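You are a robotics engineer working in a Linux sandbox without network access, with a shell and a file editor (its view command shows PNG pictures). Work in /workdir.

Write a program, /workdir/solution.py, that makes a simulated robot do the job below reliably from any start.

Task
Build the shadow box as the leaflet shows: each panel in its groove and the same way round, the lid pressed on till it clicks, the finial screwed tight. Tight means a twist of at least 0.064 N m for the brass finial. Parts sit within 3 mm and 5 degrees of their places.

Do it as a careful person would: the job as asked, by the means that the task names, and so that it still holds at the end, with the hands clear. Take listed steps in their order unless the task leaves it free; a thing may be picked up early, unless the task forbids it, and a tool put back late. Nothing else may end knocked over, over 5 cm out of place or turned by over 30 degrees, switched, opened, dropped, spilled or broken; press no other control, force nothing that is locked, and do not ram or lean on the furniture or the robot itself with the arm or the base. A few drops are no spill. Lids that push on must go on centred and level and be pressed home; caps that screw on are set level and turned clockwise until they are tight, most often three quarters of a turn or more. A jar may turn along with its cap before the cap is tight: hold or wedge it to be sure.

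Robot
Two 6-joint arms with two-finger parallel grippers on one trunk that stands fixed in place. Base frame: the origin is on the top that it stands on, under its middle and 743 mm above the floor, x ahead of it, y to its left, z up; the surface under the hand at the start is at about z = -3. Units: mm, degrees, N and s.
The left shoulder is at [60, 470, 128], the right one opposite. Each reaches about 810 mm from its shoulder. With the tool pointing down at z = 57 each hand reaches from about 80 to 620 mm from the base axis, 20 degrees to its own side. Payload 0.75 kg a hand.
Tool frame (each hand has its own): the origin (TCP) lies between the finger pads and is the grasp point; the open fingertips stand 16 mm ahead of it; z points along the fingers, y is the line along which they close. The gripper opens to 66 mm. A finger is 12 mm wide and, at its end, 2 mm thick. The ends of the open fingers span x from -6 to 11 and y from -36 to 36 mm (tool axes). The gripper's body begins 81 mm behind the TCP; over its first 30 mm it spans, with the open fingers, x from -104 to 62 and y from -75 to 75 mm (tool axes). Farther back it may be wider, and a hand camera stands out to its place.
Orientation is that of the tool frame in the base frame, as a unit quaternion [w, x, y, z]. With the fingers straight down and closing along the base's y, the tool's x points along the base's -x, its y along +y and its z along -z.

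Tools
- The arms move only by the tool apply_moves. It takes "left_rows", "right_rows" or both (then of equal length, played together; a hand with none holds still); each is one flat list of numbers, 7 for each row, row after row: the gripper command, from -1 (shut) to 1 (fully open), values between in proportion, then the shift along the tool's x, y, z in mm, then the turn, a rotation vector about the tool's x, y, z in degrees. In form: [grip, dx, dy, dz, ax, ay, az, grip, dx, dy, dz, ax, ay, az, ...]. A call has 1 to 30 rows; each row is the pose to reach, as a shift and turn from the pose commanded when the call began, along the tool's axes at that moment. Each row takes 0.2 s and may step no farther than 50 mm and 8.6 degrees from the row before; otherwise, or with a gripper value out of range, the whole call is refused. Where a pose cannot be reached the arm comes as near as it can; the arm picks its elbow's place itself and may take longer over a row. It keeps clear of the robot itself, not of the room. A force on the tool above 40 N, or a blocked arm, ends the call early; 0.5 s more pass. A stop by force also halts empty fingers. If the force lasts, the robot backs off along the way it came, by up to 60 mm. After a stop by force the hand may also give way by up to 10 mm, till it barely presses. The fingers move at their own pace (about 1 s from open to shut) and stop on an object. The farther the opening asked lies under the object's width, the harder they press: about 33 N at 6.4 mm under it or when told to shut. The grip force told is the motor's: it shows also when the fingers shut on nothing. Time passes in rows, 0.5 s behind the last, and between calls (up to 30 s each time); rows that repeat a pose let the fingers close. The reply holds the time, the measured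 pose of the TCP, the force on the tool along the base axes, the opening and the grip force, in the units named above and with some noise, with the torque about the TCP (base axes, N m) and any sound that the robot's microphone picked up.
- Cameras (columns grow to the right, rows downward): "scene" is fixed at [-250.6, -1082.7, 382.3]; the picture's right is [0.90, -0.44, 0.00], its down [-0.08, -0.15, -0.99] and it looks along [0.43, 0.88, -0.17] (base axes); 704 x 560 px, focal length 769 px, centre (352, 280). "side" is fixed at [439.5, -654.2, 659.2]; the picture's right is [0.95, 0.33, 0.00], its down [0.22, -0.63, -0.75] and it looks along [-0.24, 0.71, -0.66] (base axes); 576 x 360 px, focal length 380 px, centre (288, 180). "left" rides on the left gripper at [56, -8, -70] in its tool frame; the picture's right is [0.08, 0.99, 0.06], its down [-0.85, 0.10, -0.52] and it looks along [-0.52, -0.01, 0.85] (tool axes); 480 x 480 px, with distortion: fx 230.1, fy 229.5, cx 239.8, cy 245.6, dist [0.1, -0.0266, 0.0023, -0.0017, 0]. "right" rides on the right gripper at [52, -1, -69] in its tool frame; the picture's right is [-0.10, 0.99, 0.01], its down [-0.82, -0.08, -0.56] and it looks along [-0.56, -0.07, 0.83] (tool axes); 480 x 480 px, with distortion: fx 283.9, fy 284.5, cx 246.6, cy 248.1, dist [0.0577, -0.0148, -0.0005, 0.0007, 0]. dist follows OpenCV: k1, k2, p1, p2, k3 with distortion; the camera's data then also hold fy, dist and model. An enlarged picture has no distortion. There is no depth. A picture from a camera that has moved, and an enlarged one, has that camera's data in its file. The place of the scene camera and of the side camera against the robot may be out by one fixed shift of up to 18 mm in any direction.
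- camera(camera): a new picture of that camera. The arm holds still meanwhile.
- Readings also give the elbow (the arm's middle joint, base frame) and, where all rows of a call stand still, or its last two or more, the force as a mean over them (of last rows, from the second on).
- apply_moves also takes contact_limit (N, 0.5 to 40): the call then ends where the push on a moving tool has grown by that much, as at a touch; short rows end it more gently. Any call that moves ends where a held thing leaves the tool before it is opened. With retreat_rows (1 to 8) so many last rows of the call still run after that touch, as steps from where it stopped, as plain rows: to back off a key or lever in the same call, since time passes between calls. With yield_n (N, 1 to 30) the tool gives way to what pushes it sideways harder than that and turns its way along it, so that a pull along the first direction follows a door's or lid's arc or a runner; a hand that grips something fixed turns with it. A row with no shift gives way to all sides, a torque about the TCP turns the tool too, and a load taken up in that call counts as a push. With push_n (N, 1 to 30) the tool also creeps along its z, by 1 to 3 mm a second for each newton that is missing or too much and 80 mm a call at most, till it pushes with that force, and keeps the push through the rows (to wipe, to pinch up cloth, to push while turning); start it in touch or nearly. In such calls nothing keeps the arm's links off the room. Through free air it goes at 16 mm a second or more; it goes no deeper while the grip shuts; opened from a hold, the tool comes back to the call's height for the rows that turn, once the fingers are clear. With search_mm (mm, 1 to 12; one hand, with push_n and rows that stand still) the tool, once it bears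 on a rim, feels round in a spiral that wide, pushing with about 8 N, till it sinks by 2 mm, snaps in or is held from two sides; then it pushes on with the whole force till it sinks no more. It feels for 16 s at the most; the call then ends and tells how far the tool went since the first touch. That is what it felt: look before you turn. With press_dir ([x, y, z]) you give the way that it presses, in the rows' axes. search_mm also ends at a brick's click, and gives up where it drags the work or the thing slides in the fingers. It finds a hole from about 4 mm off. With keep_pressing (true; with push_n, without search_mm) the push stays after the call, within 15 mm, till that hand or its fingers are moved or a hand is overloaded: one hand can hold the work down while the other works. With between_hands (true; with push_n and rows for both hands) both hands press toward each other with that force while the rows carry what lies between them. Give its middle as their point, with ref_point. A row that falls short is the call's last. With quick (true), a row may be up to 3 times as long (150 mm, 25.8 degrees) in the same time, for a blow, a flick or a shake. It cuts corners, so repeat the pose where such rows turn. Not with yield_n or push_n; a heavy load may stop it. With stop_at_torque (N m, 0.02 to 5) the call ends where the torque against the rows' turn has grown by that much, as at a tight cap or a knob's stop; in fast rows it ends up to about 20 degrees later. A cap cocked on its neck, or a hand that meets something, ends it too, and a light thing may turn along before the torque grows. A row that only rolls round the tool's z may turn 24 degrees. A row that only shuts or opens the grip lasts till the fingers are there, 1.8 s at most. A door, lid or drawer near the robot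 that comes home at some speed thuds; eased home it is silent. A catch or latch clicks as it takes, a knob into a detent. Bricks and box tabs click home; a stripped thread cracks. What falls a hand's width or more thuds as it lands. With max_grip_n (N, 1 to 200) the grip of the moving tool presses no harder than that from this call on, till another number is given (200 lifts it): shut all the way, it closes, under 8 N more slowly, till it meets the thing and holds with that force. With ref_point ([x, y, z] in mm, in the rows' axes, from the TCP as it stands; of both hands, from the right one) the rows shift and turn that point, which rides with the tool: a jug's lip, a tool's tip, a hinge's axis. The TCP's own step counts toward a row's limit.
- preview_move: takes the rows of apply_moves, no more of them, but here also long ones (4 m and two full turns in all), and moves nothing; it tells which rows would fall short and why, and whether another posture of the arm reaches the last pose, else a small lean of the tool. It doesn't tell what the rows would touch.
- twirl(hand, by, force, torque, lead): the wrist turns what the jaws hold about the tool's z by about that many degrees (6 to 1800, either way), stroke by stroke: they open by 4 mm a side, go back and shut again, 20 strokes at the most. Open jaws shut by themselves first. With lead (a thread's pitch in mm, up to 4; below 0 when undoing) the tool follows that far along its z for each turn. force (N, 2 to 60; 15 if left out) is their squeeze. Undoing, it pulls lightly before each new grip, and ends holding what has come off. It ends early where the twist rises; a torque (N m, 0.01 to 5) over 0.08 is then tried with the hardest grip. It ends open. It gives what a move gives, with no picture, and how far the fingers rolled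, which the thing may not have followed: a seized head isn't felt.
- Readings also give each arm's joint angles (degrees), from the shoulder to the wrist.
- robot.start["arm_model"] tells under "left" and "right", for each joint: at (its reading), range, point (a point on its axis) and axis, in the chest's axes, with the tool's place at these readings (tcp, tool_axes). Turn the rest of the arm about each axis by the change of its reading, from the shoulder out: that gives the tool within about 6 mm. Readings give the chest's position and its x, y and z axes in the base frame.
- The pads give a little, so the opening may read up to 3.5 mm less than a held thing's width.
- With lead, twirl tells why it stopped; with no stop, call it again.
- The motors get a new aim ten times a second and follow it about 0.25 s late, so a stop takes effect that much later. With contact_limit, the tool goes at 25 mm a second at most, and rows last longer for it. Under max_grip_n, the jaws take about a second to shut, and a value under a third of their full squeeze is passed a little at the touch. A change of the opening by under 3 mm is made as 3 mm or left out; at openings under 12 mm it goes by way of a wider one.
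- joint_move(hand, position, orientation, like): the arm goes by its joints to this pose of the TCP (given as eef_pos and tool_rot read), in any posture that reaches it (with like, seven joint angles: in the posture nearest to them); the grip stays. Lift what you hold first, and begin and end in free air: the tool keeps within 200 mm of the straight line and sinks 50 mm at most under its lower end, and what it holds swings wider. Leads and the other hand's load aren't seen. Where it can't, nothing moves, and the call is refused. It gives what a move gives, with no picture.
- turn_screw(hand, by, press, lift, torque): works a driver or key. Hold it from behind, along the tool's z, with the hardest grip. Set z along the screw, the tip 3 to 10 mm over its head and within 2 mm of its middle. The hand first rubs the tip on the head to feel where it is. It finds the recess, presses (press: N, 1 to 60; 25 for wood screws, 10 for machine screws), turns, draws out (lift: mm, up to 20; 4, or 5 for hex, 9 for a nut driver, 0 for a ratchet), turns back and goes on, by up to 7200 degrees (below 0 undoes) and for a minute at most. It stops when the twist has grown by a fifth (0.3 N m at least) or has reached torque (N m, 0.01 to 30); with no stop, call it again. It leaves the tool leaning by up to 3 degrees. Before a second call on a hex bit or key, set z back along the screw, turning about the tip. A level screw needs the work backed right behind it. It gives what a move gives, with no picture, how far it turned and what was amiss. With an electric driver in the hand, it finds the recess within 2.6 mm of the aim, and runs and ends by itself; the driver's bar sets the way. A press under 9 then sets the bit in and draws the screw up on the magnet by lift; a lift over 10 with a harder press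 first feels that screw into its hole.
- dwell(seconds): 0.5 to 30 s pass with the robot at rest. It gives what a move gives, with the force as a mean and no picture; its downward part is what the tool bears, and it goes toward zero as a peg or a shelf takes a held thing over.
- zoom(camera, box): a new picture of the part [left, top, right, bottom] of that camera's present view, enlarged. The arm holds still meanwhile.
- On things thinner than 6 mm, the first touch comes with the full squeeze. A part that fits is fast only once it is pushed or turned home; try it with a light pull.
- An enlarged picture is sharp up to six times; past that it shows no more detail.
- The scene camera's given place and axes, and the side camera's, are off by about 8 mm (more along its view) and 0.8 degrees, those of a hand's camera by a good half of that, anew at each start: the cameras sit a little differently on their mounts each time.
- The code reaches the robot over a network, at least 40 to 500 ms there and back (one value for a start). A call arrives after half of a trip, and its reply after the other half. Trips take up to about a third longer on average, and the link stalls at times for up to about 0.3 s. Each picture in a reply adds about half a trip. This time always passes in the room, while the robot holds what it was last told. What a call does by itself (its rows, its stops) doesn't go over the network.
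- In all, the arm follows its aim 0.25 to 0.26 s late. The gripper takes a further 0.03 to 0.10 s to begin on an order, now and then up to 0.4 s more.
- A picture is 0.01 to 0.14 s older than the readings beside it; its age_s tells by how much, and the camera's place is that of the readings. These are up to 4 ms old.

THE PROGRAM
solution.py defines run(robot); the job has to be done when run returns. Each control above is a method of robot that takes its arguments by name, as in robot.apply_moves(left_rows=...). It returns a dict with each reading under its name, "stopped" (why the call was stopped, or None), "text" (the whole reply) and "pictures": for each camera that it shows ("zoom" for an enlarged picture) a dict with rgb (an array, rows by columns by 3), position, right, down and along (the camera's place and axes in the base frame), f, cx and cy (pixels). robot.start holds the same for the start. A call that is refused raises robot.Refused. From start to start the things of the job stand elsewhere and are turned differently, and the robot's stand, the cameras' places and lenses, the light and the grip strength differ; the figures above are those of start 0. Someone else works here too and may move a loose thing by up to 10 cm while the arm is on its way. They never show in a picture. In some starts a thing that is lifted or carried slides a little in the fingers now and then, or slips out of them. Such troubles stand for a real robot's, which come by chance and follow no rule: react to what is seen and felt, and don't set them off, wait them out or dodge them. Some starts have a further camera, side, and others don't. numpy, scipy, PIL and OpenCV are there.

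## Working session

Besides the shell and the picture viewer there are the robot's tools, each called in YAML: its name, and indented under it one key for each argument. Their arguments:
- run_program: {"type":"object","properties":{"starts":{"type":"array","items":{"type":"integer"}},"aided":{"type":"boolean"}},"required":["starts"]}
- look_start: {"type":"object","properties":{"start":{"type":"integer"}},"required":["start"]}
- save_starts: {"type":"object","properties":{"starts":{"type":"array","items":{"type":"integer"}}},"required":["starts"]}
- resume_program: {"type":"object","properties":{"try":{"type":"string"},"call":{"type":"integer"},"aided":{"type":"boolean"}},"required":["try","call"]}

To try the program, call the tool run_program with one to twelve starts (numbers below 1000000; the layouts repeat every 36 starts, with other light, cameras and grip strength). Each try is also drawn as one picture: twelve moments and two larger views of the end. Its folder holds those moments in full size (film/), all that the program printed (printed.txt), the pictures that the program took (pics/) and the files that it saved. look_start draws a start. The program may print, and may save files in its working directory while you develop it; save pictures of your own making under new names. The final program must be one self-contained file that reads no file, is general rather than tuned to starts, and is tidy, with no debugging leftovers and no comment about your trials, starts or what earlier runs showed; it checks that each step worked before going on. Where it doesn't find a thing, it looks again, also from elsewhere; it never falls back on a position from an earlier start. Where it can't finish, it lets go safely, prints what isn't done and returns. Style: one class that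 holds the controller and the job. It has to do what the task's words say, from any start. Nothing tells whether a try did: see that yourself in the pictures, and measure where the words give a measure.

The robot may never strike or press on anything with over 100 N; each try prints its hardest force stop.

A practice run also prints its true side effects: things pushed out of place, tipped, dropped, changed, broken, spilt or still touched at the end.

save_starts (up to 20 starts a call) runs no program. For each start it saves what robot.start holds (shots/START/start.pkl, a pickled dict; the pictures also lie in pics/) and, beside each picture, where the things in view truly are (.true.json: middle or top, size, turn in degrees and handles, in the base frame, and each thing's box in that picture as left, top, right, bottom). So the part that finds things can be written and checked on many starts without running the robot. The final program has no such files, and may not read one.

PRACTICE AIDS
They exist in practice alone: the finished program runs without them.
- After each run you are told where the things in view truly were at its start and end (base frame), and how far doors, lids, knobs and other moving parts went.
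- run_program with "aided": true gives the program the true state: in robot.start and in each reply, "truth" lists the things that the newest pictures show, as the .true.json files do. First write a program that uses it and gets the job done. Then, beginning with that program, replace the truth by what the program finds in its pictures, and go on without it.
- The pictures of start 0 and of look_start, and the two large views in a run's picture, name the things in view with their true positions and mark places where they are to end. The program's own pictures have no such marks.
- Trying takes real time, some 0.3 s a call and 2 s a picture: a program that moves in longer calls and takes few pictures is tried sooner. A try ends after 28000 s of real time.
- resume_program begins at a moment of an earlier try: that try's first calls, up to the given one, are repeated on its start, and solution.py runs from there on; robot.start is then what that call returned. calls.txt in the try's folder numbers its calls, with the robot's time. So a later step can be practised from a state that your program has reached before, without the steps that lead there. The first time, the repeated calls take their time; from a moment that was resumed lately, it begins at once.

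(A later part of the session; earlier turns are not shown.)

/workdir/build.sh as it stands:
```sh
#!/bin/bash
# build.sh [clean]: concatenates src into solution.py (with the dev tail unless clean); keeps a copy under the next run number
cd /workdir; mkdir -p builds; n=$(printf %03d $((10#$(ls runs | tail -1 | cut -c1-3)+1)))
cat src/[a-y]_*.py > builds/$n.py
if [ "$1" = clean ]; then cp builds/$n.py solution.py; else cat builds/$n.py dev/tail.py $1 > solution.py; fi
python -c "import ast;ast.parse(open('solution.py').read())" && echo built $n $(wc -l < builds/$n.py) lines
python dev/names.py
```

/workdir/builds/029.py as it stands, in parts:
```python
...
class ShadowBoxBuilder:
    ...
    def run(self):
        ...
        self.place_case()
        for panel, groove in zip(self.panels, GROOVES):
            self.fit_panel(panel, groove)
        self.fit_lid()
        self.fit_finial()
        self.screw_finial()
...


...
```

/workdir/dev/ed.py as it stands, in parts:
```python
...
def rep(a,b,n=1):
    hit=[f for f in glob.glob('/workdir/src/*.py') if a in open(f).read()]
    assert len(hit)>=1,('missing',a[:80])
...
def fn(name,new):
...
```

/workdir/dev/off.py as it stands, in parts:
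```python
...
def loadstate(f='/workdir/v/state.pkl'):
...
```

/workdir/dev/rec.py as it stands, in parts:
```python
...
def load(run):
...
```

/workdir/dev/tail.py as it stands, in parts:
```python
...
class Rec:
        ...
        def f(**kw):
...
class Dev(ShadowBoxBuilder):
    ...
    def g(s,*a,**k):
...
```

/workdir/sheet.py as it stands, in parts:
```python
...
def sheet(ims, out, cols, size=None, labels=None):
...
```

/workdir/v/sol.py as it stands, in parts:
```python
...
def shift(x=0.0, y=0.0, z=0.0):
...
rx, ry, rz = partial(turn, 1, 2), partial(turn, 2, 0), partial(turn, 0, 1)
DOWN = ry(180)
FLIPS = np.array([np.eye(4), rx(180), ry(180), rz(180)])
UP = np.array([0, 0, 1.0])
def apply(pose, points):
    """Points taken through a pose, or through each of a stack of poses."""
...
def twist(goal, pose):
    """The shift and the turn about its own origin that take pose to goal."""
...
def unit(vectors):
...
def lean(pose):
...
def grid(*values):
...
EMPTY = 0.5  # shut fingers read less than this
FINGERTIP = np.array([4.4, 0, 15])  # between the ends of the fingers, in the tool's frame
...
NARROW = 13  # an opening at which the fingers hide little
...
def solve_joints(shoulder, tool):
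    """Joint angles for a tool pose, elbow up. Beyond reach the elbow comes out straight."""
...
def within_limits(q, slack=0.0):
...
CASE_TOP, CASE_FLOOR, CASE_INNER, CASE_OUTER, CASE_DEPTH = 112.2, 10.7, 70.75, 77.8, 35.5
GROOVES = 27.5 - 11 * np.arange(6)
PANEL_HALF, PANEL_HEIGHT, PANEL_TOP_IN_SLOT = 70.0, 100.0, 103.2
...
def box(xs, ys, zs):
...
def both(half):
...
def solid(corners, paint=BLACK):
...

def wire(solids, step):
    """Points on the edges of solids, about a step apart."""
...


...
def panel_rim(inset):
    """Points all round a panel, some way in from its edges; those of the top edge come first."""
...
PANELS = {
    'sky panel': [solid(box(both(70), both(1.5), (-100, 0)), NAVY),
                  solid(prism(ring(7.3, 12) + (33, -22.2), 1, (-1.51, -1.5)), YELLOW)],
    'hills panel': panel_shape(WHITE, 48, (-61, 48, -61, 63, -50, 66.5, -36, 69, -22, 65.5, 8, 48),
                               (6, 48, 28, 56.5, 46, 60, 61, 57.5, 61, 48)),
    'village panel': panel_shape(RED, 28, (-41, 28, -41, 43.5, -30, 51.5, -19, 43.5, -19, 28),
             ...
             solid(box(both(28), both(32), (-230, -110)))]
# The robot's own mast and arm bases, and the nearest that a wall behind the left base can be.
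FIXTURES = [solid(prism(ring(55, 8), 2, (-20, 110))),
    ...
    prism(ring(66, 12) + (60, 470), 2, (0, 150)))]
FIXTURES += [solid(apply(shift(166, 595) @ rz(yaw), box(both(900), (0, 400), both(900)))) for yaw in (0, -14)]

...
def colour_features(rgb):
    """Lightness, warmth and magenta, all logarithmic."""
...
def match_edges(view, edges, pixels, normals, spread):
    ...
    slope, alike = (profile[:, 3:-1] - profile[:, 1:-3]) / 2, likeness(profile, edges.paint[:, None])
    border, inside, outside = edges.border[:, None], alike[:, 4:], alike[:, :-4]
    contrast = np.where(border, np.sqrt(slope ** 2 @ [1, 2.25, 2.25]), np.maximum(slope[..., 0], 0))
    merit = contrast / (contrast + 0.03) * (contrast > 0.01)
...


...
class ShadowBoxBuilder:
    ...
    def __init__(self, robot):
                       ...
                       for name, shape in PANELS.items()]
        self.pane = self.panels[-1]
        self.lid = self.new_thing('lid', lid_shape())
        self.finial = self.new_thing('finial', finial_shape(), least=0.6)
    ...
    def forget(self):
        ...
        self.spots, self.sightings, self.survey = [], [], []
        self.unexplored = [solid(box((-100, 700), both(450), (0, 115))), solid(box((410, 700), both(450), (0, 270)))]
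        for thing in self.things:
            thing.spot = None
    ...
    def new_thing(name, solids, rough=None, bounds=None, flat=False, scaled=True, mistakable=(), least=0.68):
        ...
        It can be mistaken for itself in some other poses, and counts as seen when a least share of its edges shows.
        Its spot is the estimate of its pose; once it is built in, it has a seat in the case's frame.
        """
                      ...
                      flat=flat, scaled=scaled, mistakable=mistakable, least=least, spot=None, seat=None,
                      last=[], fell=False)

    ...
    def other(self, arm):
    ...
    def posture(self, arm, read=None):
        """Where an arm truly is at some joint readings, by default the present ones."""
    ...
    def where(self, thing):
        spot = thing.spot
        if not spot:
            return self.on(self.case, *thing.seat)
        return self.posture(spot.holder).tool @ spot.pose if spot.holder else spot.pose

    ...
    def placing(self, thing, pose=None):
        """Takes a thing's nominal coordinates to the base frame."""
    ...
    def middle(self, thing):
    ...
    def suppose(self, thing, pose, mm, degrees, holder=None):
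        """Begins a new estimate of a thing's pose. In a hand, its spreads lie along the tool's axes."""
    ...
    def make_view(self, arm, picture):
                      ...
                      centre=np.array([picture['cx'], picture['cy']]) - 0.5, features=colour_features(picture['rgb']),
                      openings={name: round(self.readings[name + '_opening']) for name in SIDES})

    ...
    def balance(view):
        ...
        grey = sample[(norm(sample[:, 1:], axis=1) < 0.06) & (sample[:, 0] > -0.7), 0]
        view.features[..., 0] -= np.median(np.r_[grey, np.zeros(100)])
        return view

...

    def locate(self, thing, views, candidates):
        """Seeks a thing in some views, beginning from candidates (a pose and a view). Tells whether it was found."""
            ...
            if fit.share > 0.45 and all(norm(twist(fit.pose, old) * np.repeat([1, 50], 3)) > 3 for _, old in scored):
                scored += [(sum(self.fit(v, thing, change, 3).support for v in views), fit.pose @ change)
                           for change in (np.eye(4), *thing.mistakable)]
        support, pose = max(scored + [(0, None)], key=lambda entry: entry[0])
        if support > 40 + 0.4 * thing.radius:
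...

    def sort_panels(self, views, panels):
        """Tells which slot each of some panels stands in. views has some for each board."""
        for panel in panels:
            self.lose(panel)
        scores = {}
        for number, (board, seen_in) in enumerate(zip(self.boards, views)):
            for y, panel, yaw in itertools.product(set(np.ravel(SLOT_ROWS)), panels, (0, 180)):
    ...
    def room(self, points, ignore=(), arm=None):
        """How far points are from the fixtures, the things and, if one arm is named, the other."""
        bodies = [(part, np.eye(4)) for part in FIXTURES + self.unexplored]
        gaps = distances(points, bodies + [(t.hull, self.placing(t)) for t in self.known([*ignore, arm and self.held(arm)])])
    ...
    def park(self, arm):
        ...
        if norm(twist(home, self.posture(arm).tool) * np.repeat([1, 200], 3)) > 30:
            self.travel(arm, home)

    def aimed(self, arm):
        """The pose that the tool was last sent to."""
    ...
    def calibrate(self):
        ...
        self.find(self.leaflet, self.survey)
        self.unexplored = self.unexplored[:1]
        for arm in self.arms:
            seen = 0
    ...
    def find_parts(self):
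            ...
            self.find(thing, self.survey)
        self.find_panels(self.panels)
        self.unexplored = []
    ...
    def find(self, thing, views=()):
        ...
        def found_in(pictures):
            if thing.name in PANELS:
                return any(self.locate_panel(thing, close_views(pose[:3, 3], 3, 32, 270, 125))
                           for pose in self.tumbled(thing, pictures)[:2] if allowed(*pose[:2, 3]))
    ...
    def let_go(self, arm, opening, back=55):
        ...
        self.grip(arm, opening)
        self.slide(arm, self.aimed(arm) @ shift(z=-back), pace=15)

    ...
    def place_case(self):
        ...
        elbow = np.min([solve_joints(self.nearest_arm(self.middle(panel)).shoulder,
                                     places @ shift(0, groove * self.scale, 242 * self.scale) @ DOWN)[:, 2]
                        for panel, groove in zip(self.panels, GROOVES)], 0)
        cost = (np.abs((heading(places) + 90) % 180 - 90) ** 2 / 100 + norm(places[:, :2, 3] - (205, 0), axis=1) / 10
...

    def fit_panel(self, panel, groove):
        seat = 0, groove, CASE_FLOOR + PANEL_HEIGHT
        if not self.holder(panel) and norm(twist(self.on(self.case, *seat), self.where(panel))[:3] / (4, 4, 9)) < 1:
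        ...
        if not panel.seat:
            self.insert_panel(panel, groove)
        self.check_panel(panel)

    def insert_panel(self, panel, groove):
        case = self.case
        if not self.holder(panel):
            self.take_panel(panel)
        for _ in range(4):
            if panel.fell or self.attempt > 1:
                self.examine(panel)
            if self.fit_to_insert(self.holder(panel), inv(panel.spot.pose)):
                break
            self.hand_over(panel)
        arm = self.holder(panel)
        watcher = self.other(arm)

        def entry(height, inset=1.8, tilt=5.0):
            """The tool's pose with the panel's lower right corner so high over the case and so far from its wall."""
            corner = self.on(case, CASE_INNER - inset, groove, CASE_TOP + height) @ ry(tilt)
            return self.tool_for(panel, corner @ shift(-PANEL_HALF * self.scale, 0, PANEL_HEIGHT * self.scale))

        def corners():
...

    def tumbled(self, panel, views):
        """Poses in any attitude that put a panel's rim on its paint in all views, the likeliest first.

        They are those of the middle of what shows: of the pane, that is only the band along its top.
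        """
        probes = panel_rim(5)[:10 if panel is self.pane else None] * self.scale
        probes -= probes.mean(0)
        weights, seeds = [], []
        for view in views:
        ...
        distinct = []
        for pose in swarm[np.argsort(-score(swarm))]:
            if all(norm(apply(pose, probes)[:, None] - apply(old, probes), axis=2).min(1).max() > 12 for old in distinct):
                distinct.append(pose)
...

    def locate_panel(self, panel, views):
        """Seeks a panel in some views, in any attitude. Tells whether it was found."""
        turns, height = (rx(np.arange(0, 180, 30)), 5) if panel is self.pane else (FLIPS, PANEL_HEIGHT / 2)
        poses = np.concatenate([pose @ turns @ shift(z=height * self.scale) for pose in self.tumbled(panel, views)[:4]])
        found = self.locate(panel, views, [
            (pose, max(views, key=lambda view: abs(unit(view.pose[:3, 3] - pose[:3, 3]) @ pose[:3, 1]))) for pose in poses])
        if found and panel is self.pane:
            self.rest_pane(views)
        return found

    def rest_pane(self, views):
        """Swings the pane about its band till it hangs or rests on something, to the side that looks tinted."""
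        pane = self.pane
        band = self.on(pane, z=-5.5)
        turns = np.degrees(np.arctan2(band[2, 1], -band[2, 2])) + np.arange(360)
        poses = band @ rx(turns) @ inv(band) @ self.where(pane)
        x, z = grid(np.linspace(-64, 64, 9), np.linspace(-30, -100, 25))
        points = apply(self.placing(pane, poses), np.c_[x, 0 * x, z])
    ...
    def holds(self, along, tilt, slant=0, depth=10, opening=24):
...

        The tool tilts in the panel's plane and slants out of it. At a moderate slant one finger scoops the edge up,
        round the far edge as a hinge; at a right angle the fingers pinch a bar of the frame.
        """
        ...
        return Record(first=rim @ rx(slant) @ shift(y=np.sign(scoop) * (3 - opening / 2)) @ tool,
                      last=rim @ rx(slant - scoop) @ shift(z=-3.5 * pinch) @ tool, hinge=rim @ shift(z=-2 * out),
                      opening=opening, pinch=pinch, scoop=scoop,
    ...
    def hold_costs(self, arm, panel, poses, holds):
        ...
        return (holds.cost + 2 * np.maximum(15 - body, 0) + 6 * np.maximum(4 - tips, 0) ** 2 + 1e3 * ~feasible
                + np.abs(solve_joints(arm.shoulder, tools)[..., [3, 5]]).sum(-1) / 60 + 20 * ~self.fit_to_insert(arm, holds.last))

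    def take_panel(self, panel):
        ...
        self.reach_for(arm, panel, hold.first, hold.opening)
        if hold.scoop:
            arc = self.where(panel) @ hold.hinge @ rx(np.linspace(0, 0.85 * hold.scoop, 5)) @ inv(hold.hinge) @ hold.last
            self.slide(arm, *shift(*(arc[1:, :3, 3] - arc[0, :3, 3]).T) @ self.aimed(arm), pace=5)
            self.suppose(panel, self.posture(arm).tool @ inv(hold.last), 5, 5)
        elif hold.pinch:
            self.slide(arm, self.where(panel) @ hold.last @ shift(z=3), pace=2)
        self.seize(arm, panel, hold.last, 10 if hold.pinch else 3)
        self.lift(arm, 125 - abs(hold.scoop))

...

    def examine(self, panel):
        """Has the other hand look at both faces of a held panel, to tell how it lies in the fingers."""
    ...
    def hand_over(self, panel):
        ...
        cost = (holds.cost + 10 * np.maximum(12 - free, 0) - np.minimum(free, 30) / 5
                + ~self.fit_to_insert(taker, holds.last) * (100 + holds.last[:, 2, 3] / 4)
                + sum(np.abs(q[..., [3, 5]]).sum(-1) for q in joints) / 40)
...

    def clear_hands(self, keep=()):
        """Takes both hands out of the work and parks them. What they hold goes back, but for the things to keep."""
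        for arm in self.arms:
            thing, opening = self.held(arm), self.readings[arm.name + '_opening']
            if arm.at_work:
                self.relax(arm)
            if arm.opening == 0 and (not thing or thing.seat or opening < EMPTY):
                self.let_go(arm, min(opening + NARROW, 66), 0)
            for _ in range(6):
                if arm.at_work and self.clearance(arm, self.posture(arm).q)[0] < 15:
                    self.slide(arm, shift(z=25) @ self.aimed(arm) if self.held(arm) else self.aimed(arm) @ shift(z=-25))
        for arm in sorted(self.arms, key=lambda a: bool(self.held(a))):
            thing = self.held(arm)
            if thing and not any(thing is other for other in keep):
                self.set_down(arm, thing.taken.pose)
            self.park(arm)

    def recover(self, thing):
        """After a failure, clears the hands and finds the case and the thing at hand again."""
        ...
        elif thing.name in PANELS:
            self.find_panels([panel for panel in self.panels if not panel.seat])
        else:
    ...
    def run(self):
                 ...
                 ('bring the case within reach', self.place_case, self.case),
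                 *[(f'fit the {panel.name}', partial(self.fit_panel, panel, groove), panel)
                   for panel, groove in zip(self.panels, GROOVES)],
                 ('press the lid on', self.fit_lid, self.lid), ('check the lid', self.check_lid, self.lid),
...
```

```bash
cd /workdir && cp -r src src_043 && cat > v/e.py <<'E'
from ed import *
# walls
rep("""# The robot's own mast and arm bases, and the nearest that a wall behind the left base can be.""",
    """# The robot's own mast and arm bases, and the nearest that walls or other things behind the bases can be.""")
rep("""FIXTURES += [solid(apply(shift(166, 595) @ rz(yaw), box(both(900), (0, 400), both(900)))) for yaw in (0, -14)]""",
    """FIXTURES += [wall(shift(166, 595)), wall(shift(166, 595) @ rz(-14)), wall(shift(y=-670) @ rz(180))]""")
rep("""def wire(solids, step):""", '''def wall(pose):
    return solid(apply(pose, box(both(900), (0, 400), both(900))))


def wire(solids, step):''')
rep("""FIXTURES + self.unexplored]""","""FIXTURES + self.walls + self.unexplored]""")
rep("""        self.unexplored = [solid(box((-100, 700), both(450), (0, 115))), solid(box((410, 700), both(450), (0, 270)))]
""","""        self.unexplored = [solid(box((-100, 700), both(450), (0, 115)))]
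        self.walls = [solid(box((410, 700), both(450), (0, 270))), wall(shift(520) @ rz(-90))]
""")
rep("""        self.unexplored = self.unexplored[:1]
""","""        self.walls = [wall(self.where(self.leaflet) @ shift(y=200) @ rz(yaw)) for yaw in both(6)]
""")
rep("""        if not spot:
            return self.on(self.case, *thing.seat)
""","""        if not spot and not thing.seat:
            raise RuntimeError(f'the place of the {thing.name} is not known')
        if not spot:
            return self.on(self.case, *thing.seat)
""")
fn('find','''
    def find(self, thing, views=(), search=True):
        """Finds a thing in some views, or else by looking round the table from more and more places.

        Without search, a thing that the views don't show is taken to be where it was.
        """
        lying = np.concatenate([rz(np.arange(0, 360, 30)) @ ry(tilt) for tilt in (90, 60)] + [[np.eye(4)]])
        attitudes, xs, ys = {
            'case': (rz(np.arange(0, 360, 15)), (80, 480), (-220, 220)),
            'leaflet': (rz(np.arange(-114, -65, 8)), (260, 620), (-280, 280)),
            'left board': (rz(np.arange(0, 180, 10)), (0, 550), (80, 500)),
            'right board': (rz(np.arange(0, 180, 10)), (0, 550), (-500, -80)),
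            'lid': (shift(z=12) @ rz(np.arange(0, 180, 12)), (-60, 550), (-520, 520)),
            'finial': (np.concatenate([shift(z=z) @ lying for z in (8, 23)]), (-100, 560), (-560, 580)),
        }.get(thing.name, (None, (-60, 600), (-540, 560)))

        def allowed(x, y):
            return xs[0] < x < xs[1] and ys[0] < y < ys[1]

        def views_round(point, count, tilt, distance, radius=1e3):
            arm = self.nearest_arm(point)
            self.park(self.other(arm))
            self.grip(arm, NARROW)
            return [self.look(arm, point, toward, distance, radius, self.boards)
                    for toward in (rz(np.arange(count) * 360 / count + 50 * self.attempt) @ ry(tilt))[:, :3, 2]]

        def located_in(pictures):
            return self.locate(thing, pictures, self.candidates(thing, pictures, attitudes, allowed))

        def found_in(pictures):
            if thing.name in PANELS:
                return any(self.locate_panel(thing, views_round(pose[:3, 3], 3, 32, 270, 125))
                           for pose in self.tumbled(thing, pictures)[:2] if allowed(*pose[:2, 3]))
            if thing is self.finial:
                return any(located_in(views_round(glint, 2, 22, 200, 45))
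                           for glint in [point for point in self.glints(pictures) if allowed(*point[:2])][:2])
            return located_in(pictures)

        before = thing.spot
        self.lose(thing)
        if views and found_in(views):
            return
        if not search:
            thing.spot = before
            return
        places = np.c_[tuple(grid(*[np.linspace(a + 110, b - 110, 2 + (b - a) // 400) for a, b in (xs, ys)], [0]))]
        places = places[self.room(places + 200 * UP, self.things) > 60]
        places = sorted(places, key=lambda place: norm(place - (thing.last + [(np.mean(xs), np.mean(ys), 0)])[0]))
        if not any(found_in(views_round(place, 3, 18, 370)) for place in thing.last + places):
            raise RuntimeError(f'the {thing.name} is not to be found')
''')
fn('find_panels','''
    def find_boards(self):
        """Looks at each board from both sides, and gives these views."""
        views = []
        for arm, board in zip(self.arms, self.boards):
            self.park(self.other(arm))
            views.append([self.look(arm, self.on(board, z=45)[:3, 3], (self.where(board) @ rx(tilt))[:3, 2], 330, 160,
                                    self.things) for tilt in both(22)])
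            self.find(board, views[-1], search=False)
        return views

    def find_panels(self):
        views = self.find_boards()
        self.sort_panels(views)
        for panel in self.panels:
            if not any([self.see(view, panel) for view in views[panel.slot[0] is self.boards[1]]]) and self.attempt < 2:
                raise RuntimeError(f'the {panel.name} does not show in a slot')

    def find_again(self, panel):
        """Finds a panel wherever it has got to. Those that wait in their slots go with the boards."""
        self.lose(panel)
        panel.slot, views = None, self.find_boards()
        for waiting in self.panels:
            if waiting.slot:
                board, y, yaw = waiting.slot
                turned = (inv(self.where(waiting)) @ self.where(board) @ rz(yaw))[0, 0] < 0
                self.suppose_in_slot(waiting, (board, -y, yaw + 180) if turned else waiting.slot)
                for view in views[board is self.boards[1]]:
                    self.see(view, waiting)
        self.find(panel)
''')
rep("self.find_panels(self.panels)","self.find_panels()")
rep('''    def sort_panels(self, views, panels):
        """Tells which slot each of some panels stands in. views has some for each board."""
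        for panel in panels:
            self.lose(panel)
        scores = {}
''','''    def sort_panels(self, views):
        """Tells which slot each panel stands in. views has some for each board."""
        panels, scores = self.panels, {}
        for panel in panels:
            self.lose(panel)
''')
rep("self.find_panels([panel for panel in self.panels if not panel.seat])","self.find_again(thing)")
rep("last=[], fell=False)","slot=None, last=[])")
rep("""Its spot is the estimate of its pose; once it is built in, it has a seat in the case's frame.""","""Its spot is the estimate of its pose. It may wait in a board's slot; once it is built in, it has a seat in the
        case's frame.""")
# plausibility
rep("""        for pose in swarm[np.argsort(-score(swarm))]:
""","""        swarm = swarm[np.argsort(-score(swarm))]
        for pose in swarm[self.plausible(apply(swarm, probes), panel)]:
""")
rep('''    def tumbled(self, panel, views):''','''    def probes(self, panel):
        """Points along the middle of a panel's frame. Of the pane, only the band along its top shows."""
        return panel_rim(5)[:10 if panel is self.pane else None] * self.scale

    def plausible(self, probes, panel):
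        """Whether a panel's probes lie mostly outside the other things."""
        return np.median(self.gaps(probes, panel), -1) > 0

    def tumbled(self, panel, views):''')
rep('''        """Poses in any attitude that put a panel's rim on its paint in all views, the likeliest first.

        They are those of the middle of what shows: of the pane, that is only the band along its top.
        """
        probes = panel_rim(5)[:10 if panel is self.pane else None] * self.scale
        probes -= probes.mean(0)
''','''        """Poses of the middle of a panel's probes that put these on its paint in all views, the likeliest first."""
        probes = self.probes(panel) - self.probes(panel).mean(0)
''')
fn('locate_panel','''
    def locate_panel(self, panel, views):
        """Seeks a panel in some views, in any attitude. Tells whether it was found."""
        is_pane = panel is self.pane
        turns, height, least = (rx(np.arange(0, 180, 30)), 5, 60) if is_pane else (FLIPS, PANEL_HEIGHT / 2, 130)
        poses = [pose @ each @ shift(z=height * self.scale) for pose in self.tumbled(panel, views)[:4] for each in turns]
        facing = [max(views, key=lambda view: abs(unit(view.pose[:3, 3] - p[:3, 3]) @ p[:3, 1])) for p in poses]

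        def credible(pose, fits):
            return (sum((fit.share - 0.5) * fit.count for fit in fits) > least
                    and self.plausible(apply(pose, self.probes(panel)), panel))

        found = self.locate(panel, views, zip(poses, facing), credible)
        if found and is_pane:
            self.rest_pane(views)
        return found
''')
rep("def locate(self, thing, views, candidates):","def locate(self, thing, views, candidates, credible=lambda pose, fits: True):")
rep("""                scored += [(sum(self.fit(v, thing, change, 3).support for v in views), fit.pose @ change)
                           for change in (np.eye(4), *thing.mistakable)]
""","""                for change in np.eye(4), *thing.mistakable:
                    fits = [self.fit(v, thing, change, 3) for v in views]
                    scored.append((credible(fit.pose, fits) * sum(f.support for f in fits), fit.pose @ change))
""")
# insertion
fn('fit_to_insert','''
    def entry(self, panel, height, inset=1.8, tilt=5.0):
        """A panel's pose with its lower right corner so high over its groove and so far from the case's wall."""
        corner = self.on(self.case, CASE_INNER - inset, panel.groove, CASE_TOP + height) @ ry(tilt)
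        return corner @ shift(-PANEL_HALF * self.scale, 0, PANEL_HEIGHT * self.scale)

    def unfitness(self, arm, panel, grasps):
        """How ill some holds suit an arm for putting a panel into the case. At 1, they don't."""
        x, _, z = np.moveaxis((grasps @ shift(*FINGERTIP))[..., :3, 3], -1, 0)
        elbow = solve_joints(arm.shoulder, self.entry(panel, 17) @ grasps)[..., 2]
        by_top = (np.abs(x) < 27) & (np.abs(z + 9.5) < 4.5) & (lean(grasps @ DOWN) < 18)
        return np.where(by_top, np.clip((37 - elbow) / 13, 0, 1), 1)
''')
rep("+ 20 * ~self.fit_to_insert(arm, holds.last))","+ 20 * self.unfitness(arm, panel, holds.last))")
rep("+ ~self.fit_to_insert(taker, holds.last) * (100 + holds.last[:, 2, 3] / 4)","+ self.unfitness(taker, panel, holds.last) * (100 + holds.last[:, 2, 3] / 3)")
rep("""        self.pane = self.panels[-1]
""","""        for panel, groove in zip(self.panels, GROOVES):
            panel.groove = groove
        self.pane = self.panels[-1]
""")
rep("""places @ shift(0, groove * self.scale, 242 * self.scale) @ DOWN)[:, 2]
                        for panel, groove in zip(self.panels, GROOVES)], 0)""","""places @ shift(0, panel.groove * self.scale, 242 * self.scale) @ DOWN)[:, 2]
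                        for panel in self.panels], 0)""")
rep("""partial(self.fit_panel, panel, groove), panel)
                   for panel, groove in zip(self.panels, GROOVES)],""","""partial(self.fit_panel, panel), panel) for panel in self.panels],""")
rep("""    def fit_panel(self, panel, groove):
        seat = 0, groove,""","""    def fit_panel(self, panel):
        seat = 0, panel.groove,""")
rep("self.insert_panel(panel, groove)","self.insert_panel(panel)")
rep('''    def insert_panel(self, panel, groove):
        case = self.case
        if not self.holder(panel):
            self.take_panel(panel)
        for _ in range(4):
            if panel.fell or self.attempt > 1:
                self.examine(panel)
            if self.fit_to_insert(self.holder(panel), inv(panel.spot.pose)):
                break
            self.hand_over(panel)
        arm = self.holder(panel)
        watcher = self.other(arm)

        def entry(height, inset=1.8, tilt=5.0):
            """The tool's pose with the panel's lower right corner so high over the case and so far from its wall."""
            corner = self.on(case, CASE_INNER - inset, groove, CASE_TOP + height) @ ry(tilt)
            return self.tool_for(panel, corner @ shift(-PANEL_HALF * self.scale, 0, PANEL_HEIGHT * self.scale))
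''','''    def hold_by_top(self, panel):
        """Gets a panel into a hand that can put it in, and gives that arm."""
        if not self.holder(panel):
            self.take_panel(panel)
        for count in range(4):
            if self.attempt or count:
                self.examine(panel)
            if self.unfitness(self.holder(panel), panel, inv(panel.spot.pose)) < 1:
                return self.holder(panel)
            self.hand_over(panel)
        raise RuntimeError(f'no hand gets a good hold on the {panel.name}')

    def insert_panel(self, panel):
        case, groove, arm = self.case, panel.groove, self.hold_by_top(panel)
        watcher = self.other(arm)

        def entry(*how):
            return self.tool_for(panel, self.entry(panel, *how))
''')
# scoop
rep("""        if hold.scoop:
            arc = self.where(panel) @ hold.hinge @ rx(np.linspace(0, 0.85 * hold.scoop, 5)) @ inv(hold.hinge) @ hold.last
            self.slide(arm, *shift(*(arc[1:, :3, 3] - arc[0, :3, 3]).T) @ self.aimed(arm), pace=5)
            self.suppose(panel, self.posture(arm).tool @ inv(hold.last), 5, 5)
""","""        panel.slot = None
        if hold.scoop:
            inward = unit((self.middle(panel) - self.aimed(arm)[:3, 3]) * [1, 1, 0])
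            self.slide(arm, shift(*8 * inward - 2 * UP) @ self.aimed(arm), pace=3)
            self.grip(arm, 0)
            self.slide(arm, shift(*2 * abs(hold.scoop) * (UP + inward / 5)) @ self.aimed(arm), pace=5)
            self.suppose(panel, self.posture(arm).tool @ inv(hold.last), 5, 5)
""")
rep("""            self.travel(arm, home)
""","""            self.travel(arm, home)
            arm.adrift = True
""")
rep("range(6):\n            try:","range(10):\n            try:")
E
./py v/e.py; cat dev/x.py
```

```text
def run(robot):
    s=resumed(robot,'/workdir/runs/042_start174/state316.pkl'); p=s.panels[0]
    holds=s.holds((0,.3,.6,.85),(0,12,30,55),(0,22,45,90),(6,10),(10,24))
    costs=np.vstack([s.hold_costs(a,p,s.where(p)[None],holds) for a in s.arms]); n,b=np.unravel_index(costs.argmin(),costs.shape)
    arm,h=s.arms[n],Record(**{k:v[b] for k,v in vars(holds).items()}); P=s.where(p)
    print(arm.name,apply(h.last,FINGERTIP),h.scoop,'table',s.table,'edge',apply(P@h.hinge,(0,0,140*s.scale)))
    def show(t): print(t,apply(s.posture(arm).tool,[(4.4,y*s.readings[arm.name+'_opening']/2,15) for y in (1,-1)]).ravel(),s.readings[arm.name+'_opening'],end=''); tr(s,'sky')
    s.reach_for(arm,p,h.first,24); show('in')
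    inward=-(P@h.hinge)[:3,2]*[1,1,0]
    for k in 4,4:
        s.slide(arm,shift(*inward*k-UP)@s.aimed(arm),pace=3); show('adv')
    s.grip(arm,0); show('shut')
    for k in 20,30,50:
        s.slide(arm,shift(*(inward*.2+UP)*k)@s.aimed(arm),pace=5); show('up')
```

```bash
cd /workdir && cat > v/e.py <<'E'
from ed import *
rep("self.room(places + 200 * UP, self.things) > 60]","self.room(places + 400 * UP, self.things) > 0]")
rep("inward = unit((self.middle(panel) - self.aimed(arm)[:3, 3]) * [1, 1, 0])","inward = (self.where(panel) @ hold.rim)[:3, 2] * [-1, -1, 0]")
rep(" hinge=rim @ shift(z=-2 * out),"," rim=rim,")
rep("""At a moderate slant one finger scoops the edge up,
        round the far edge as a hinge; at a right angle""","""At a moderate slant one finger scoops the edge up;
        at a right angle""")
fn('clear_hands','''
    def clear_hands(self, keep=()):
        """Takes both hands out of the work and parks them. They put down what they hold, but for the things to keep."""
        for arm in self.arms:
            thing, opening = self.held(arm), self.readings[arm.name + '_opening']
            if arm.at_work:
                self.relax(arm)
            if arm.opening == 0 and (not thing or thing.seat or opening < EMPTY):
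                self.let_go(arm, min(opening + NARROW, 66), 0)
            for _ in range(6):
                if arm.at_work and self.clearance(arm, self.posture(arm).q)[0] < 15:
                    self.withdraw(arm, 25 * (UP if self.held(arm) else -self.aimed(arm)[:3, 2]))
        for arm in sorted(self.arms, key=lambda a: bool(self.held(a))):
            thing = self.held(arm)
            if thing and not any(thing is other for other in keep):
                self.set_down(arm, self.bed_for(thing) if thing.name in PANELS else thing.taken.pose)
            self.park(arm)
''')
fn('lift','''
    def withdraw(self, arm, step):
        """Takes the tool along a straight step, as far as the joints go."""
        tools = shift(*np.outer(step, np.linspace(0, 1, 12))) @ self.aimed(arm)
        reached = np.cumprod(within_limits(solve_joints(arm.shoulder, tools @ arm.trim), 5)).sum()
        if reached:
            self.slide(arm, tools[reached - 1], pace=10 if self.held(arm) else 15)
''')
import re,glob
for f in glob.glob('/workdir/src/*.py'):
    s=open(f).read(); s=re.sub(r'self\.lift\(arm, (\w+)\)',r'self.withdraw(arm, \1 * UP)',s).replace('self.lift(arm, 125 - abs(hold.scoop))','self.withdraw(arm, (125 - 2 * abs(hold.scoop)) * UP)'); open(f,'w').write(s)
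rep("self.slide(arm, self.aimed(arm) @ shift(z=-back), pace=15)","self.withdraw(arm, -back * self.aimed(arm)[:3, 2])")
rep("""        panel.slot = None
        if hold""","""        panel.slot, panel.taken = None, Record(opening=24, rise=60)
        if hold""")
rep('''    def examine(self, panel):''','''    def bed_for(self, panel):
        """A pose on a free part of the table at which a held panel lies as low as the hand allows."""
        arm = self.holder(panel)
        x, y, yaw, slope, roll = self.random.uniform((100, -400, 0, 0, 0), (450, 400, 360, 70, 360), (3000, 5)).T
        poses = shift(x, y) @ rz(yaw) @ ry(slope) @ rz(roll) @ DOWN @ panel.spot.pose
        heights = apply(self.placing(panel, poses), panel.skin)[..., 2]
        poses = shift(z=self.table - heights.min(1)) @ poses
        return poses[np.argmin(np.ptp(heights, axis=1) - 50 * self.ease(arm, self.tool_for(panel, shift(z=10) @ poses)))]

    def examine(self, panel):''')
E
./py v/e.py && ./build.sh dev/x_drops.py; cat lg; for r in 143 144 145; do echo == $r; grep -E "FAIL|MISS|TEXT" runs/040_start$r/log.txt | head -6 | cut -c1-220; done
```

```text
built 044 1983 lines
#!/bin/bash
# lg RUN FROMPATTERN [lines]
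for r in /workdir/runs/$1*; do echo == $(basename $r); sed -n "/$2/,\$p" $r/log.txt | tr -s ' ' | sed 's/ cpu.*//; s/ t[0-9]*\]/]/; s/\[ /[/g; s/ \]/]/g; s/-0\. /0 /g; s/\. / /g; s/misfit/m/' | grep -Ev "${4:-^$}" | cut -c1-170 | head -${3:-60}; done
== 143
[33 t45]   MISS 32 r case 0.62 225 [0. 0. 0. 0. 0. 0.]
[39 t65]   MISS 36 l case 0.50 230 [0. 0. 0. 0. 0. 0.]
[39 t65]   MISS 18 l leaflet 0.48 163 [0. 0. 0. 0. 0. 0.]
[39 t65]   MISS 12 l leaflet 0.26 58 [0. 0. 0. 0. 0. 0.]
[39 t65]   MISS 9 l leaflet 0.03 97 [0. 0. 0. 0. 0. 0.]
[52 t102]   MISS 52 l case 0.41 620 [0. 0. 0. 0. 0. 0.]
== 144
[83 t164]   MISS 9 l lid 0.00 0 [0. 0. 0. 0. 0. 0.]
[83 t164]   MISS 18 l lid 0.00 0 [0. 0. 0. 0. 0. 0.]
[83 t164]   MISS 29 r lid 0.00 0 [0. 0. 0. 0. 0. 0.]
[128 t276]   MISS 128 l case 0.35 598 [0. 0. 0. 0. 0. 0.]
[128 t276] FAIL place_case the case is not where it was put
[146 t312] FAIL pick dev drop
== 145
[83 t206]   MISS 18 l lid 0.00 0 [0. 0. 0. 0. 0. 0.]
[83 t206]   MISS 29 r lid 0.00 0 [0. 0. 0. 0. 0. 0.]
[83 t206]   MISS 32 r lid 0.00 0 [0. 0. 0. 0. 0. 0.]
[83 t206]   MISS 15 l lid 0.00 0 [0. 0. 0. 0. 0. 0.]
[115 t307] FAIL pick the case is not between the fingers
[115 t307] FAIL place_case the case is not between the fingers
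```

```bash
cd /workdir && ./lg 040_start143 calibrate 26 'leaflet'; ./lg 040_start144 place_case 14 ; ./lg 040_start145 place_case 9; ./lg 040_start148 place_case 12; grep -h -B3 -A2 "force" runs/040_start145/log.txt | cut -c1-250
```

```text
== 040_start143
[0] > calibrate
[33] > find case
[33] MISS 32 r case 0.62 225 [0 0 0 0 0 0.]
[39] see 39 l case 0.79 255 [0.5 0.6 -0.7 0 0 -1.3] m 3.10
[39] MISS 36 l case 0.50 230 [0 0 0 0 0 0.]
[44] see 44 l case 0.71 416 [4.5 2.1 -0.8 0 0 -0.4] m 1.56
[48] see 48 l case 0.83 560 [1.6 10 -4.1 0 0 -0.3] m 0.67
[52] MISS 52 l case 0.41 620 [0 0 0 0 0 0.]
[55] MISS 55 l case 0.42 565 [0 0 0 0 0 0.]
[58] MISS 58 l case 0.31 549 [0 0 0 0 0 0.]
[62] see 62 l case 0.70 576 [13.2 -2.8 -2.8 0 0 -0.1] m 6.60
[64] FAIL calibrate the case was not seen well enough
[64] > recover
[64] > clear_hands
[64] > calibrate
[92] > find case
[92] see 75 l case 0.78 344 [-0.6 2.4 -4.9 0 0 0.3] m 5.99
[92] see 91 r case 0.97 243 [-10.8 1.4 1.4 0 0 -1.9] m 0.32
[92] see 78 l case 0.81 239 [3.9 -0.7 -0.1 0 0 -0.5] m 0.28
[92] see 88 r case 0.97 115 [-1 0.6 0.4 0 0 -0.2] m 0.20
[92] see 82 r case 0.92 100 [-1.6 -0.6 1.9 0 0 -0.2] m 0.15
[92] see 85 r case 0.83 64 [-0.2 1.2 -0.2 0 0 -0.] m 0.32
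[92] MISS 72 l case 0.54 115 [0 0 0 0 0 0.]
[92] MISS 69 l case 0.47 77 [0 0 0 0 0 0.]
[103] see 103 l case 0.84 395 [-0.4 2 2.1 0 0 0.] m 0.15
[107] see 107 l case 0.89 507 [-2.7 1.7 0.8 0 0 0.3] m 2.56
== 040_start144
[106] > place_case
[108] > pick left case
[112] see 112 l case 0.89 542 [-0.2 0.2 0 0 0 -0.] m 1.30
[117] approach [-1.4 3.1 -0.9 -0.2] [-0.2 1.2 1.1 -0.3] [-0.1 0.7 2.6 -0.2] [-0.1 0.9 2.9 -0.2]
[118] grip 3.20
[122] approach [0.5 -0.1 2.2 0.] [0.7 0.4 0.8 -0.1]
[128] MISS 128 l case 0.35 598 [0 0 0 0 0 0.]
[128] FAIL place_case the case is not where it was put
[128] > recover case
[128] > clear_hands
[133] see 133 r case 0.96 611 [-0.4 -0.3 0.1 0 0 0.1] m 2.13
[134] > place_case
[134] > fit_panel sky panel
[134] > pick right sky panel
== 040_start145
[103] > place_case
[105] > pick right case
[109] see 109 r case 0.78 603 [0.3 -0.9 0 0 0 0.1] m 1.47
[114] approach [0.8 -2 -2.5 0.5] [-0.8 -0.5 -0.7 0.3] [-0.2 -0.2 1 -0.2] [-0.1 -0.1 -0.8 -0.2]
[115] grip 0.00
[115] FAIL pick the case is not between the fingers
[115] FAIL place_case the case is not between the fingers
[115] > recover case
[115] > clear_hands
== 040_start148
[105] > place_case
[107] > pick left case
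[111] see 111 l case 0.84 556 [0.4 -0.8 0.2 0 0 0.1] m 6.34
[116] approach [0 1 1.3 -0.4] [0.1 1.3 2.6 -0.1] [0.8 0 1.9 0.4] [-0.3 -0.3 2.3 0.4]
[117] grip 3.50
[121] approach [-0.4 -1 1.1 -0.1] [-0.1 -0.1 1.7 -0.]
[127] MISS 127 l case 0.67 557 [0 0 0 0 0 0.]
[127] FAIL place_case the case is not where it was put
[127] > recover case
[127] > clear_hands
[131] see 131 r case 0.95 554 [0 0.9 0 0 0 -0.7] m 0.33
[132] > place_case
[326 t733] FAIL pick dev drop
[326 t733] FAIL fit_panel dev drop
[326 t733] > clear_hands cpu 59 scale 0.9289
[328 t740]   TEXT ['stops so far: 1, the hardest at 46 N', 'stopped in row 6 (right hand): the force on the tool passed its limit at 46 N (the readings are from after the stop); the commanded pose is now the measured one']
[328 t740] FAIL clear_hands stopped in row 6 (right hand): the force on the tool passed its limit at 46 N (the readings are from after the stop); the commanded pose is now the measured one
```

```bash
cd /workdir && cat > v/s.py <<'E'
import sys,cv2,glob; from sheet import sheet
fs=[sorted(glob.glob('/workdir/runs/'+a))[0] for a in sys.argv[3:]]
sheet([cv2.imread(f)[:,:,::-1] for f in fs],'/workdir/v/a.png',int(sys.argv[1]),(int(sys.argv[2]),)*2,[f[-30:] for f in fs])
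E
./py v/s.py 3 480 040_start144/o128* 040_start148/o127* 040_start143/o052*; ./lg 040_start145 "^\[115.*recover" 12;  ./lg 040_start145 "^\[31[0-9]" 12; grep -i -E "case" runs/040_start145/printed.txt | head -5
```

```text
== 040_start145
[115] > recover case
[115] > clear_hands
[124] MISS 124 r case 0.15 537 [0 0 0 0 0 0.]
[124] > find case
[131] see 128 l case 0.93 273 [0.3 0 0 0 0 0.] m 1.74
[131] see 131 l case 0.82 245 [0.2 0.4 0.1 0 0 -0.1] m 2.75
[132] > place_case
[132] > pick left case
[136] see 136 l case 0.82 502 [-0.7 -0.1 0.1 0 0 0.1] m 5.21
[141] approach [1.2 0.8 1.7 -0.4] [-0.7 0.7 0.6 0.3] [-0.7 0.6 0.7 0.2] [-0.3 0.2 0.5 0.]
[142] grip 3.20
[146] approach [-0.8 -0.4 0.9 -0.2] [-0.6 0.5 0.6 0.2]
== 040_start145
[313] > fit_panel clear pane
[313] > pick right clear pane
[318] see 318 r clear pane 0.92 183 [-1.9 0.1 0.1 0 0.3 0.4] m 0.14
[323] approach [-1.2 0.5 -0.2 0.] [1 0.3 0.9 -0.] [0.2 0.2 0.2 -0.1] [0.1 0.7 0.9 0.1]
[324] grip 1.60
[326] DROP clear pane [336.7 -277.3 71.9] 0.00
[326] FAIL pick dev drop
[326] FAIL fit_panel dev drop
[326] > clear_hands
[328] TEXT ['stops so far: 1, the hardest at 46 N', 'stopped in row 6 (right hand): the force on the tool passed its limit at 46 N (the readings are from after the stop);
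[328] FAIL clear_hands stopped in row 6 (right hand): the force on the tool passed its limit at 46 N (the readings are from after the stop); the commanded pose is now the
c: the case is not between the fingers
```

View /workdir/v/a.png

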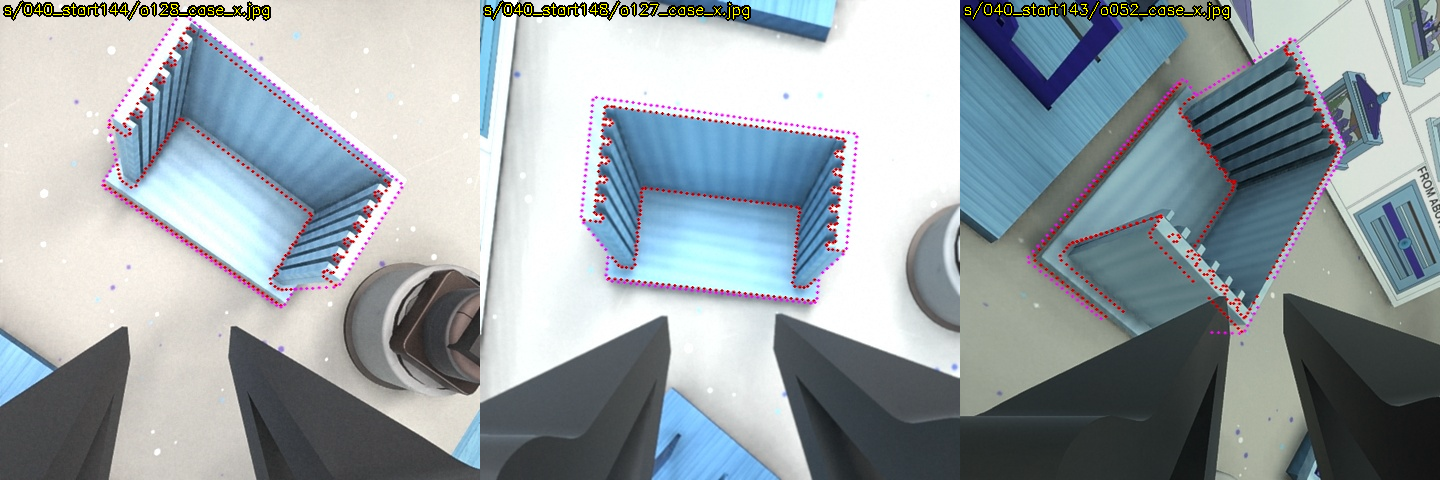

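```bash
cd /workdir && sed -i 's/cv2.imread(f)\[:,:,::-1\]/cv2.imread(f)/' v/s.py && cat > v/t.py <<'E'
from off import *
import rec
def viewat(B,R,n):
    nm,k,o=R[n-1]; B.readings=[r[2] for r in R[:n] if r[0]!='zoom'][-1]; p=dict(o['pictures']['zoom']); p['rgb']=cv2.imdecode(p['rgb'],1)
    v=B.balance(B.make_view(B.arms[k['camera']=='right'],p)); v.rgb=p['rgb']; return v
if __name__=='__main__':
  for r,st,n in (144,134,128),(148,132,127):
    B,_=loadstate(f'runs/040_start{r}/state{st}.pkl'); R=rec.load(f'040_start{r}')[1]; v=viewat(B,R,n); P=B.where(B.case)
    for i in range(3):
        B.suppose(B.case,P@shift(*np.random.normal(size=2)*2),5,4); f=B.fit(v,B.case); print(r,round(f.share,2),twist(f.pose,P)[:3])
E
./py v/t.py; cat > v/e.py <<'E'
from ed import *
rep("""    border, inside, outside = edges.border[:, None], alike[:, 4:], alike[:, :-4]
""","""    burnt = profile[:, 4:, 0] > view.white - 0.04
    border, inside, outside = edges.border[:, None], np.maximum(alike[:, 4:], 0.7 * burnt), alike[:, :-4]
""")
rep("""                      openings={name:""","""                      white=colour_features(np.full((1, 1, 3), 255)).max(),
                      openings={name:""")
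rep("""        view.features[..., 0] -= np.median(np.r_[grey, np.zeros(100)])
""","""        exposure = np.median(np.r_[grey, np.zeros(100)])
        view.features[..., 0] -= exposure
        view.white -= view.arm.tone[0] + exposure
""")
E
./py v/e.py; ./py v/t.py; cat > v/u.py <<'E'
from rec import *
R=load('040_start145')[1]
for n in range(325,329): nm,k,o=R[n-1]; print(n,nm,np.reshape(k.get('right_rows',[0]*7),(-1,7))[[0,-1]].ravel(),len(k.get('right_rows',[]))//7,o['right_eef_pos'],o['right_wrist_force'],o['right_opening'])
E
./py v/u.py
```

```text
144 0.35 [0.03 4.48 0.4 ]
144 0.28 [-6.57  4.31  0.02]
144 0.28 [-6.58  4.31  0.03]
148 0.3 [-4.83  4.41  0.32]
148 0.67 [-0.5   0.06 -0.44]
148 0.67 [-0.5   0.06 -0.44]
144 0.86 [0.1  0.5  0.42]
144 0.86 [0.1  0.5  0.42]
144 0.86 [0.1  0.5  0.42]
148 0.79 [-0.5   0.06 -0.41]
148 0.79 [-0.5   0.06 -0.41]
148 0.79 [-0.5   0.07 -0.4 ]
325 apply_moves [  -1.     -1.27   -0.58   -6.66    0.34   -0.37   -0.07   -0.7    -6.02    7.09 -133.71    0.8    -1.27   -1.58] 23 [332.4, -273.2, 125.8] [0.0, -0.7, -1.8] 0.0
326 apply_moves [-1.  0.  0.  0.  0.  0.  0. -1.  0.  0.  0.  0.  0.  0.] 2 [332.5, -273.4, 126.0] [-0.5, 1.0, -0.6] 0.0
327 apply_moves [-1.   -0.2  -0.59  3.94 -0.02  0.03  0.05 -1.    2.7  -5.29 78.16 -0.38  0.59  0.94] 20 [336.5, -268.3, 58.0] [-4.9, -2.4, 16.7] 0.0
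328 apply_moves [-1.    0.46  0.06  3.84 -0.02  0.03  0.05 -1.    3.96  1.11 26.59 -0.1   0.24  0.31] 8 [339.0, -267.3, 56.1] [0.4, 0.2, 4.1] 0.0
```

```bash
cd /workdir && cat > dev/x.py <<'E'
def run(robot):
    s=Dev(Rec(robot)); s.log=open('log.txt','w'); s.truth={}; s.unexplored=[]; s.walls=[]; g=s.random; out=[]
    for arm in s.arms:
        s.slide(arm, shift(240, 290 * arm.side, 330) @ DOWN, pace=40); s.grip(arm,34)
    for arm in s.arms:
        for centre in arm.shoulder,np.zeros(3):
            n=20000; r=g.uniform(90,260,n); a=np.radians(g.uniform(-130,130,n)); z=g.uniform(15,200,n)
            T=shift(centre[0]+r*np.cos(a),centre[1]+r*np.sin(a),z)@rz(g.uniform(0,360,n))@ry(g.uniform(0,40,n))@rz(g.uniform(0,360,n))@DOWN
            e=s.ease(arm,T); k=(e>-8)&(e<35)&(s.ease(arm,shift(z=100)@T)>0)
            for P in T[k][:220 if centre[1] else 90]:
                S=inv(arm.command)@np.array([shift(z=100)@P,P]); rows=np.c_[[34/33-1]*2,S[:,:3,3],Rotation.from_matrix(S[:,:3,:3]).as_rotvec(degrees=True)]
                try: t=robot.preview_move(**{arm.name+'_rows':rows.ravel().tolist()})['text']
                except robot.Refused as x: t='REF '+str(x)
                out.append((arm.name,P,t))
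    pickle.dump(out,open('prev.pkl','wb'))
E
./build.sh dev/x.py
```

```text
built 044 1987 lines
```

run_program:
  starts: [121]

```text
start 121: the program ran to its end; ended at 256 s after 625 calls; force stops 0; side effects: none; picture: runs/044_start121/film.png
truly, at the start (base frame, mm): grooved case middle [281.0, 15.0, 47.0], turned 147.0 degrees; sky panel middle [347.0, -215.0, 44.0], turned 88.0 degrees; hills panel middle [360.0, 279.0, 44.0], turned -94.0 degrees; village panel middle [269.0, -213.0, 44.0], turned -91.0 degrees; forest panel middle [308.0, -214.0, 44.0], turned 88.0 degrees; stag panel middle [263.0, 285.0, 44.0], turned 86.0 degrees; clear pane middle [311.0, 282.0, 44.0], turned 86.0 degrees; gabled lid middle [151.0, -216.0, 31.0], turned -93.0 degrees; brass finial middle [147.0, 323.0, 1.0], turned -72.0 degrees; shadow box leaflet middle [514.0, -78.0, 125.0], turned -92.0 degrees; panel board middle [264.0, -213.0, 0.0], turned -92.0 degrees; slotted board middle [287.0, 284.0, 0.0], turned -94.0 degrees
truly, at the end (base frame, mm): grooved case middle [281.0, 15.0, 47.0], turned 147.0 degrees; sky panel middle [347.0, -215.0, 44.0], turned 88.0 degrees; hills panel middle [360.0, 279.0, 44.0], turned -94.0 degrees; village panel middle [269.0, -213.0, 44.0], turned -91.0 degrees; forest panel middle [308.0, -214.0, 44.0], turned 88.0 degrees; stag panel middle [263.0, 285.0, 44.0], turned 86.0 degrees; clear pane middle [311.0, 282.0, 44.0], turned 86.0 degrees; gabled lid middle [151.0, -216.0, 31.0], turned -93.0 degrees; brass finial middle [147.0, 323.0, 1.0], turned -72.0 degrees; slotted board middle [287.0, 284.0, 0.0], turned -94.0 degrees; panel board middle [264.0, -213.0, 0.0], turned -92.0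 degrees; shadow box leaflet middle [514.0, -78.0, 125.0], turned -92.0 degrees
```

```bash
cd /workdir && cat > v/u.py <<'E'
from off import *
import re,collections
O=pickle.load(open('runs/044_start121/prev.pkl','rb'))
C=collections.Counter(re.sub(r'-?\d+\.?\d*','#',t.replace('row 1','row one').replace('row 2','row two'))[:230] for _,_,t in O)
for k,v in C.most_common(7): print(v,repr(k))
E
./py v/u.py
```

```text
483 'every row is in reach'
43 'right hand would fall short: row one, # (row one: joint # at its end (# is at the shoulder); short by # mm and # degrees; another posture of the arm reaches the last pose)'
35 'left hand would fall short: row one, # (row one: joint # at its end (# is at the shoulder); short by # mm and # degrees; another posture of the arm reaches the last pose)'
17 "left hand would fall short: row two (row two: the arm would meet the robot's body; short by # mm and # degrees; no clear posture reaches the last pose from here)"
16 "right hand would fall short: row two (row two: the arm would meet the robot's body; short by # mm and # degrees; no clear posture reaches the last pose from here)"
9 "left hand would fall short: row two (row two: the arm would meet the robot's body; short by # mm and # degrees; no clear posture reaches the last pose from here; it does with the tool turned by [#, #, #] degrees about the base axe"
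7 "right hand would fall short: row two (row two: the arm would meet the robot's body; short by # mm and # degrees; no clear posture reaches the last pose from here; it does with the tool turned by [#, #, #] degrees about the base ax"
```

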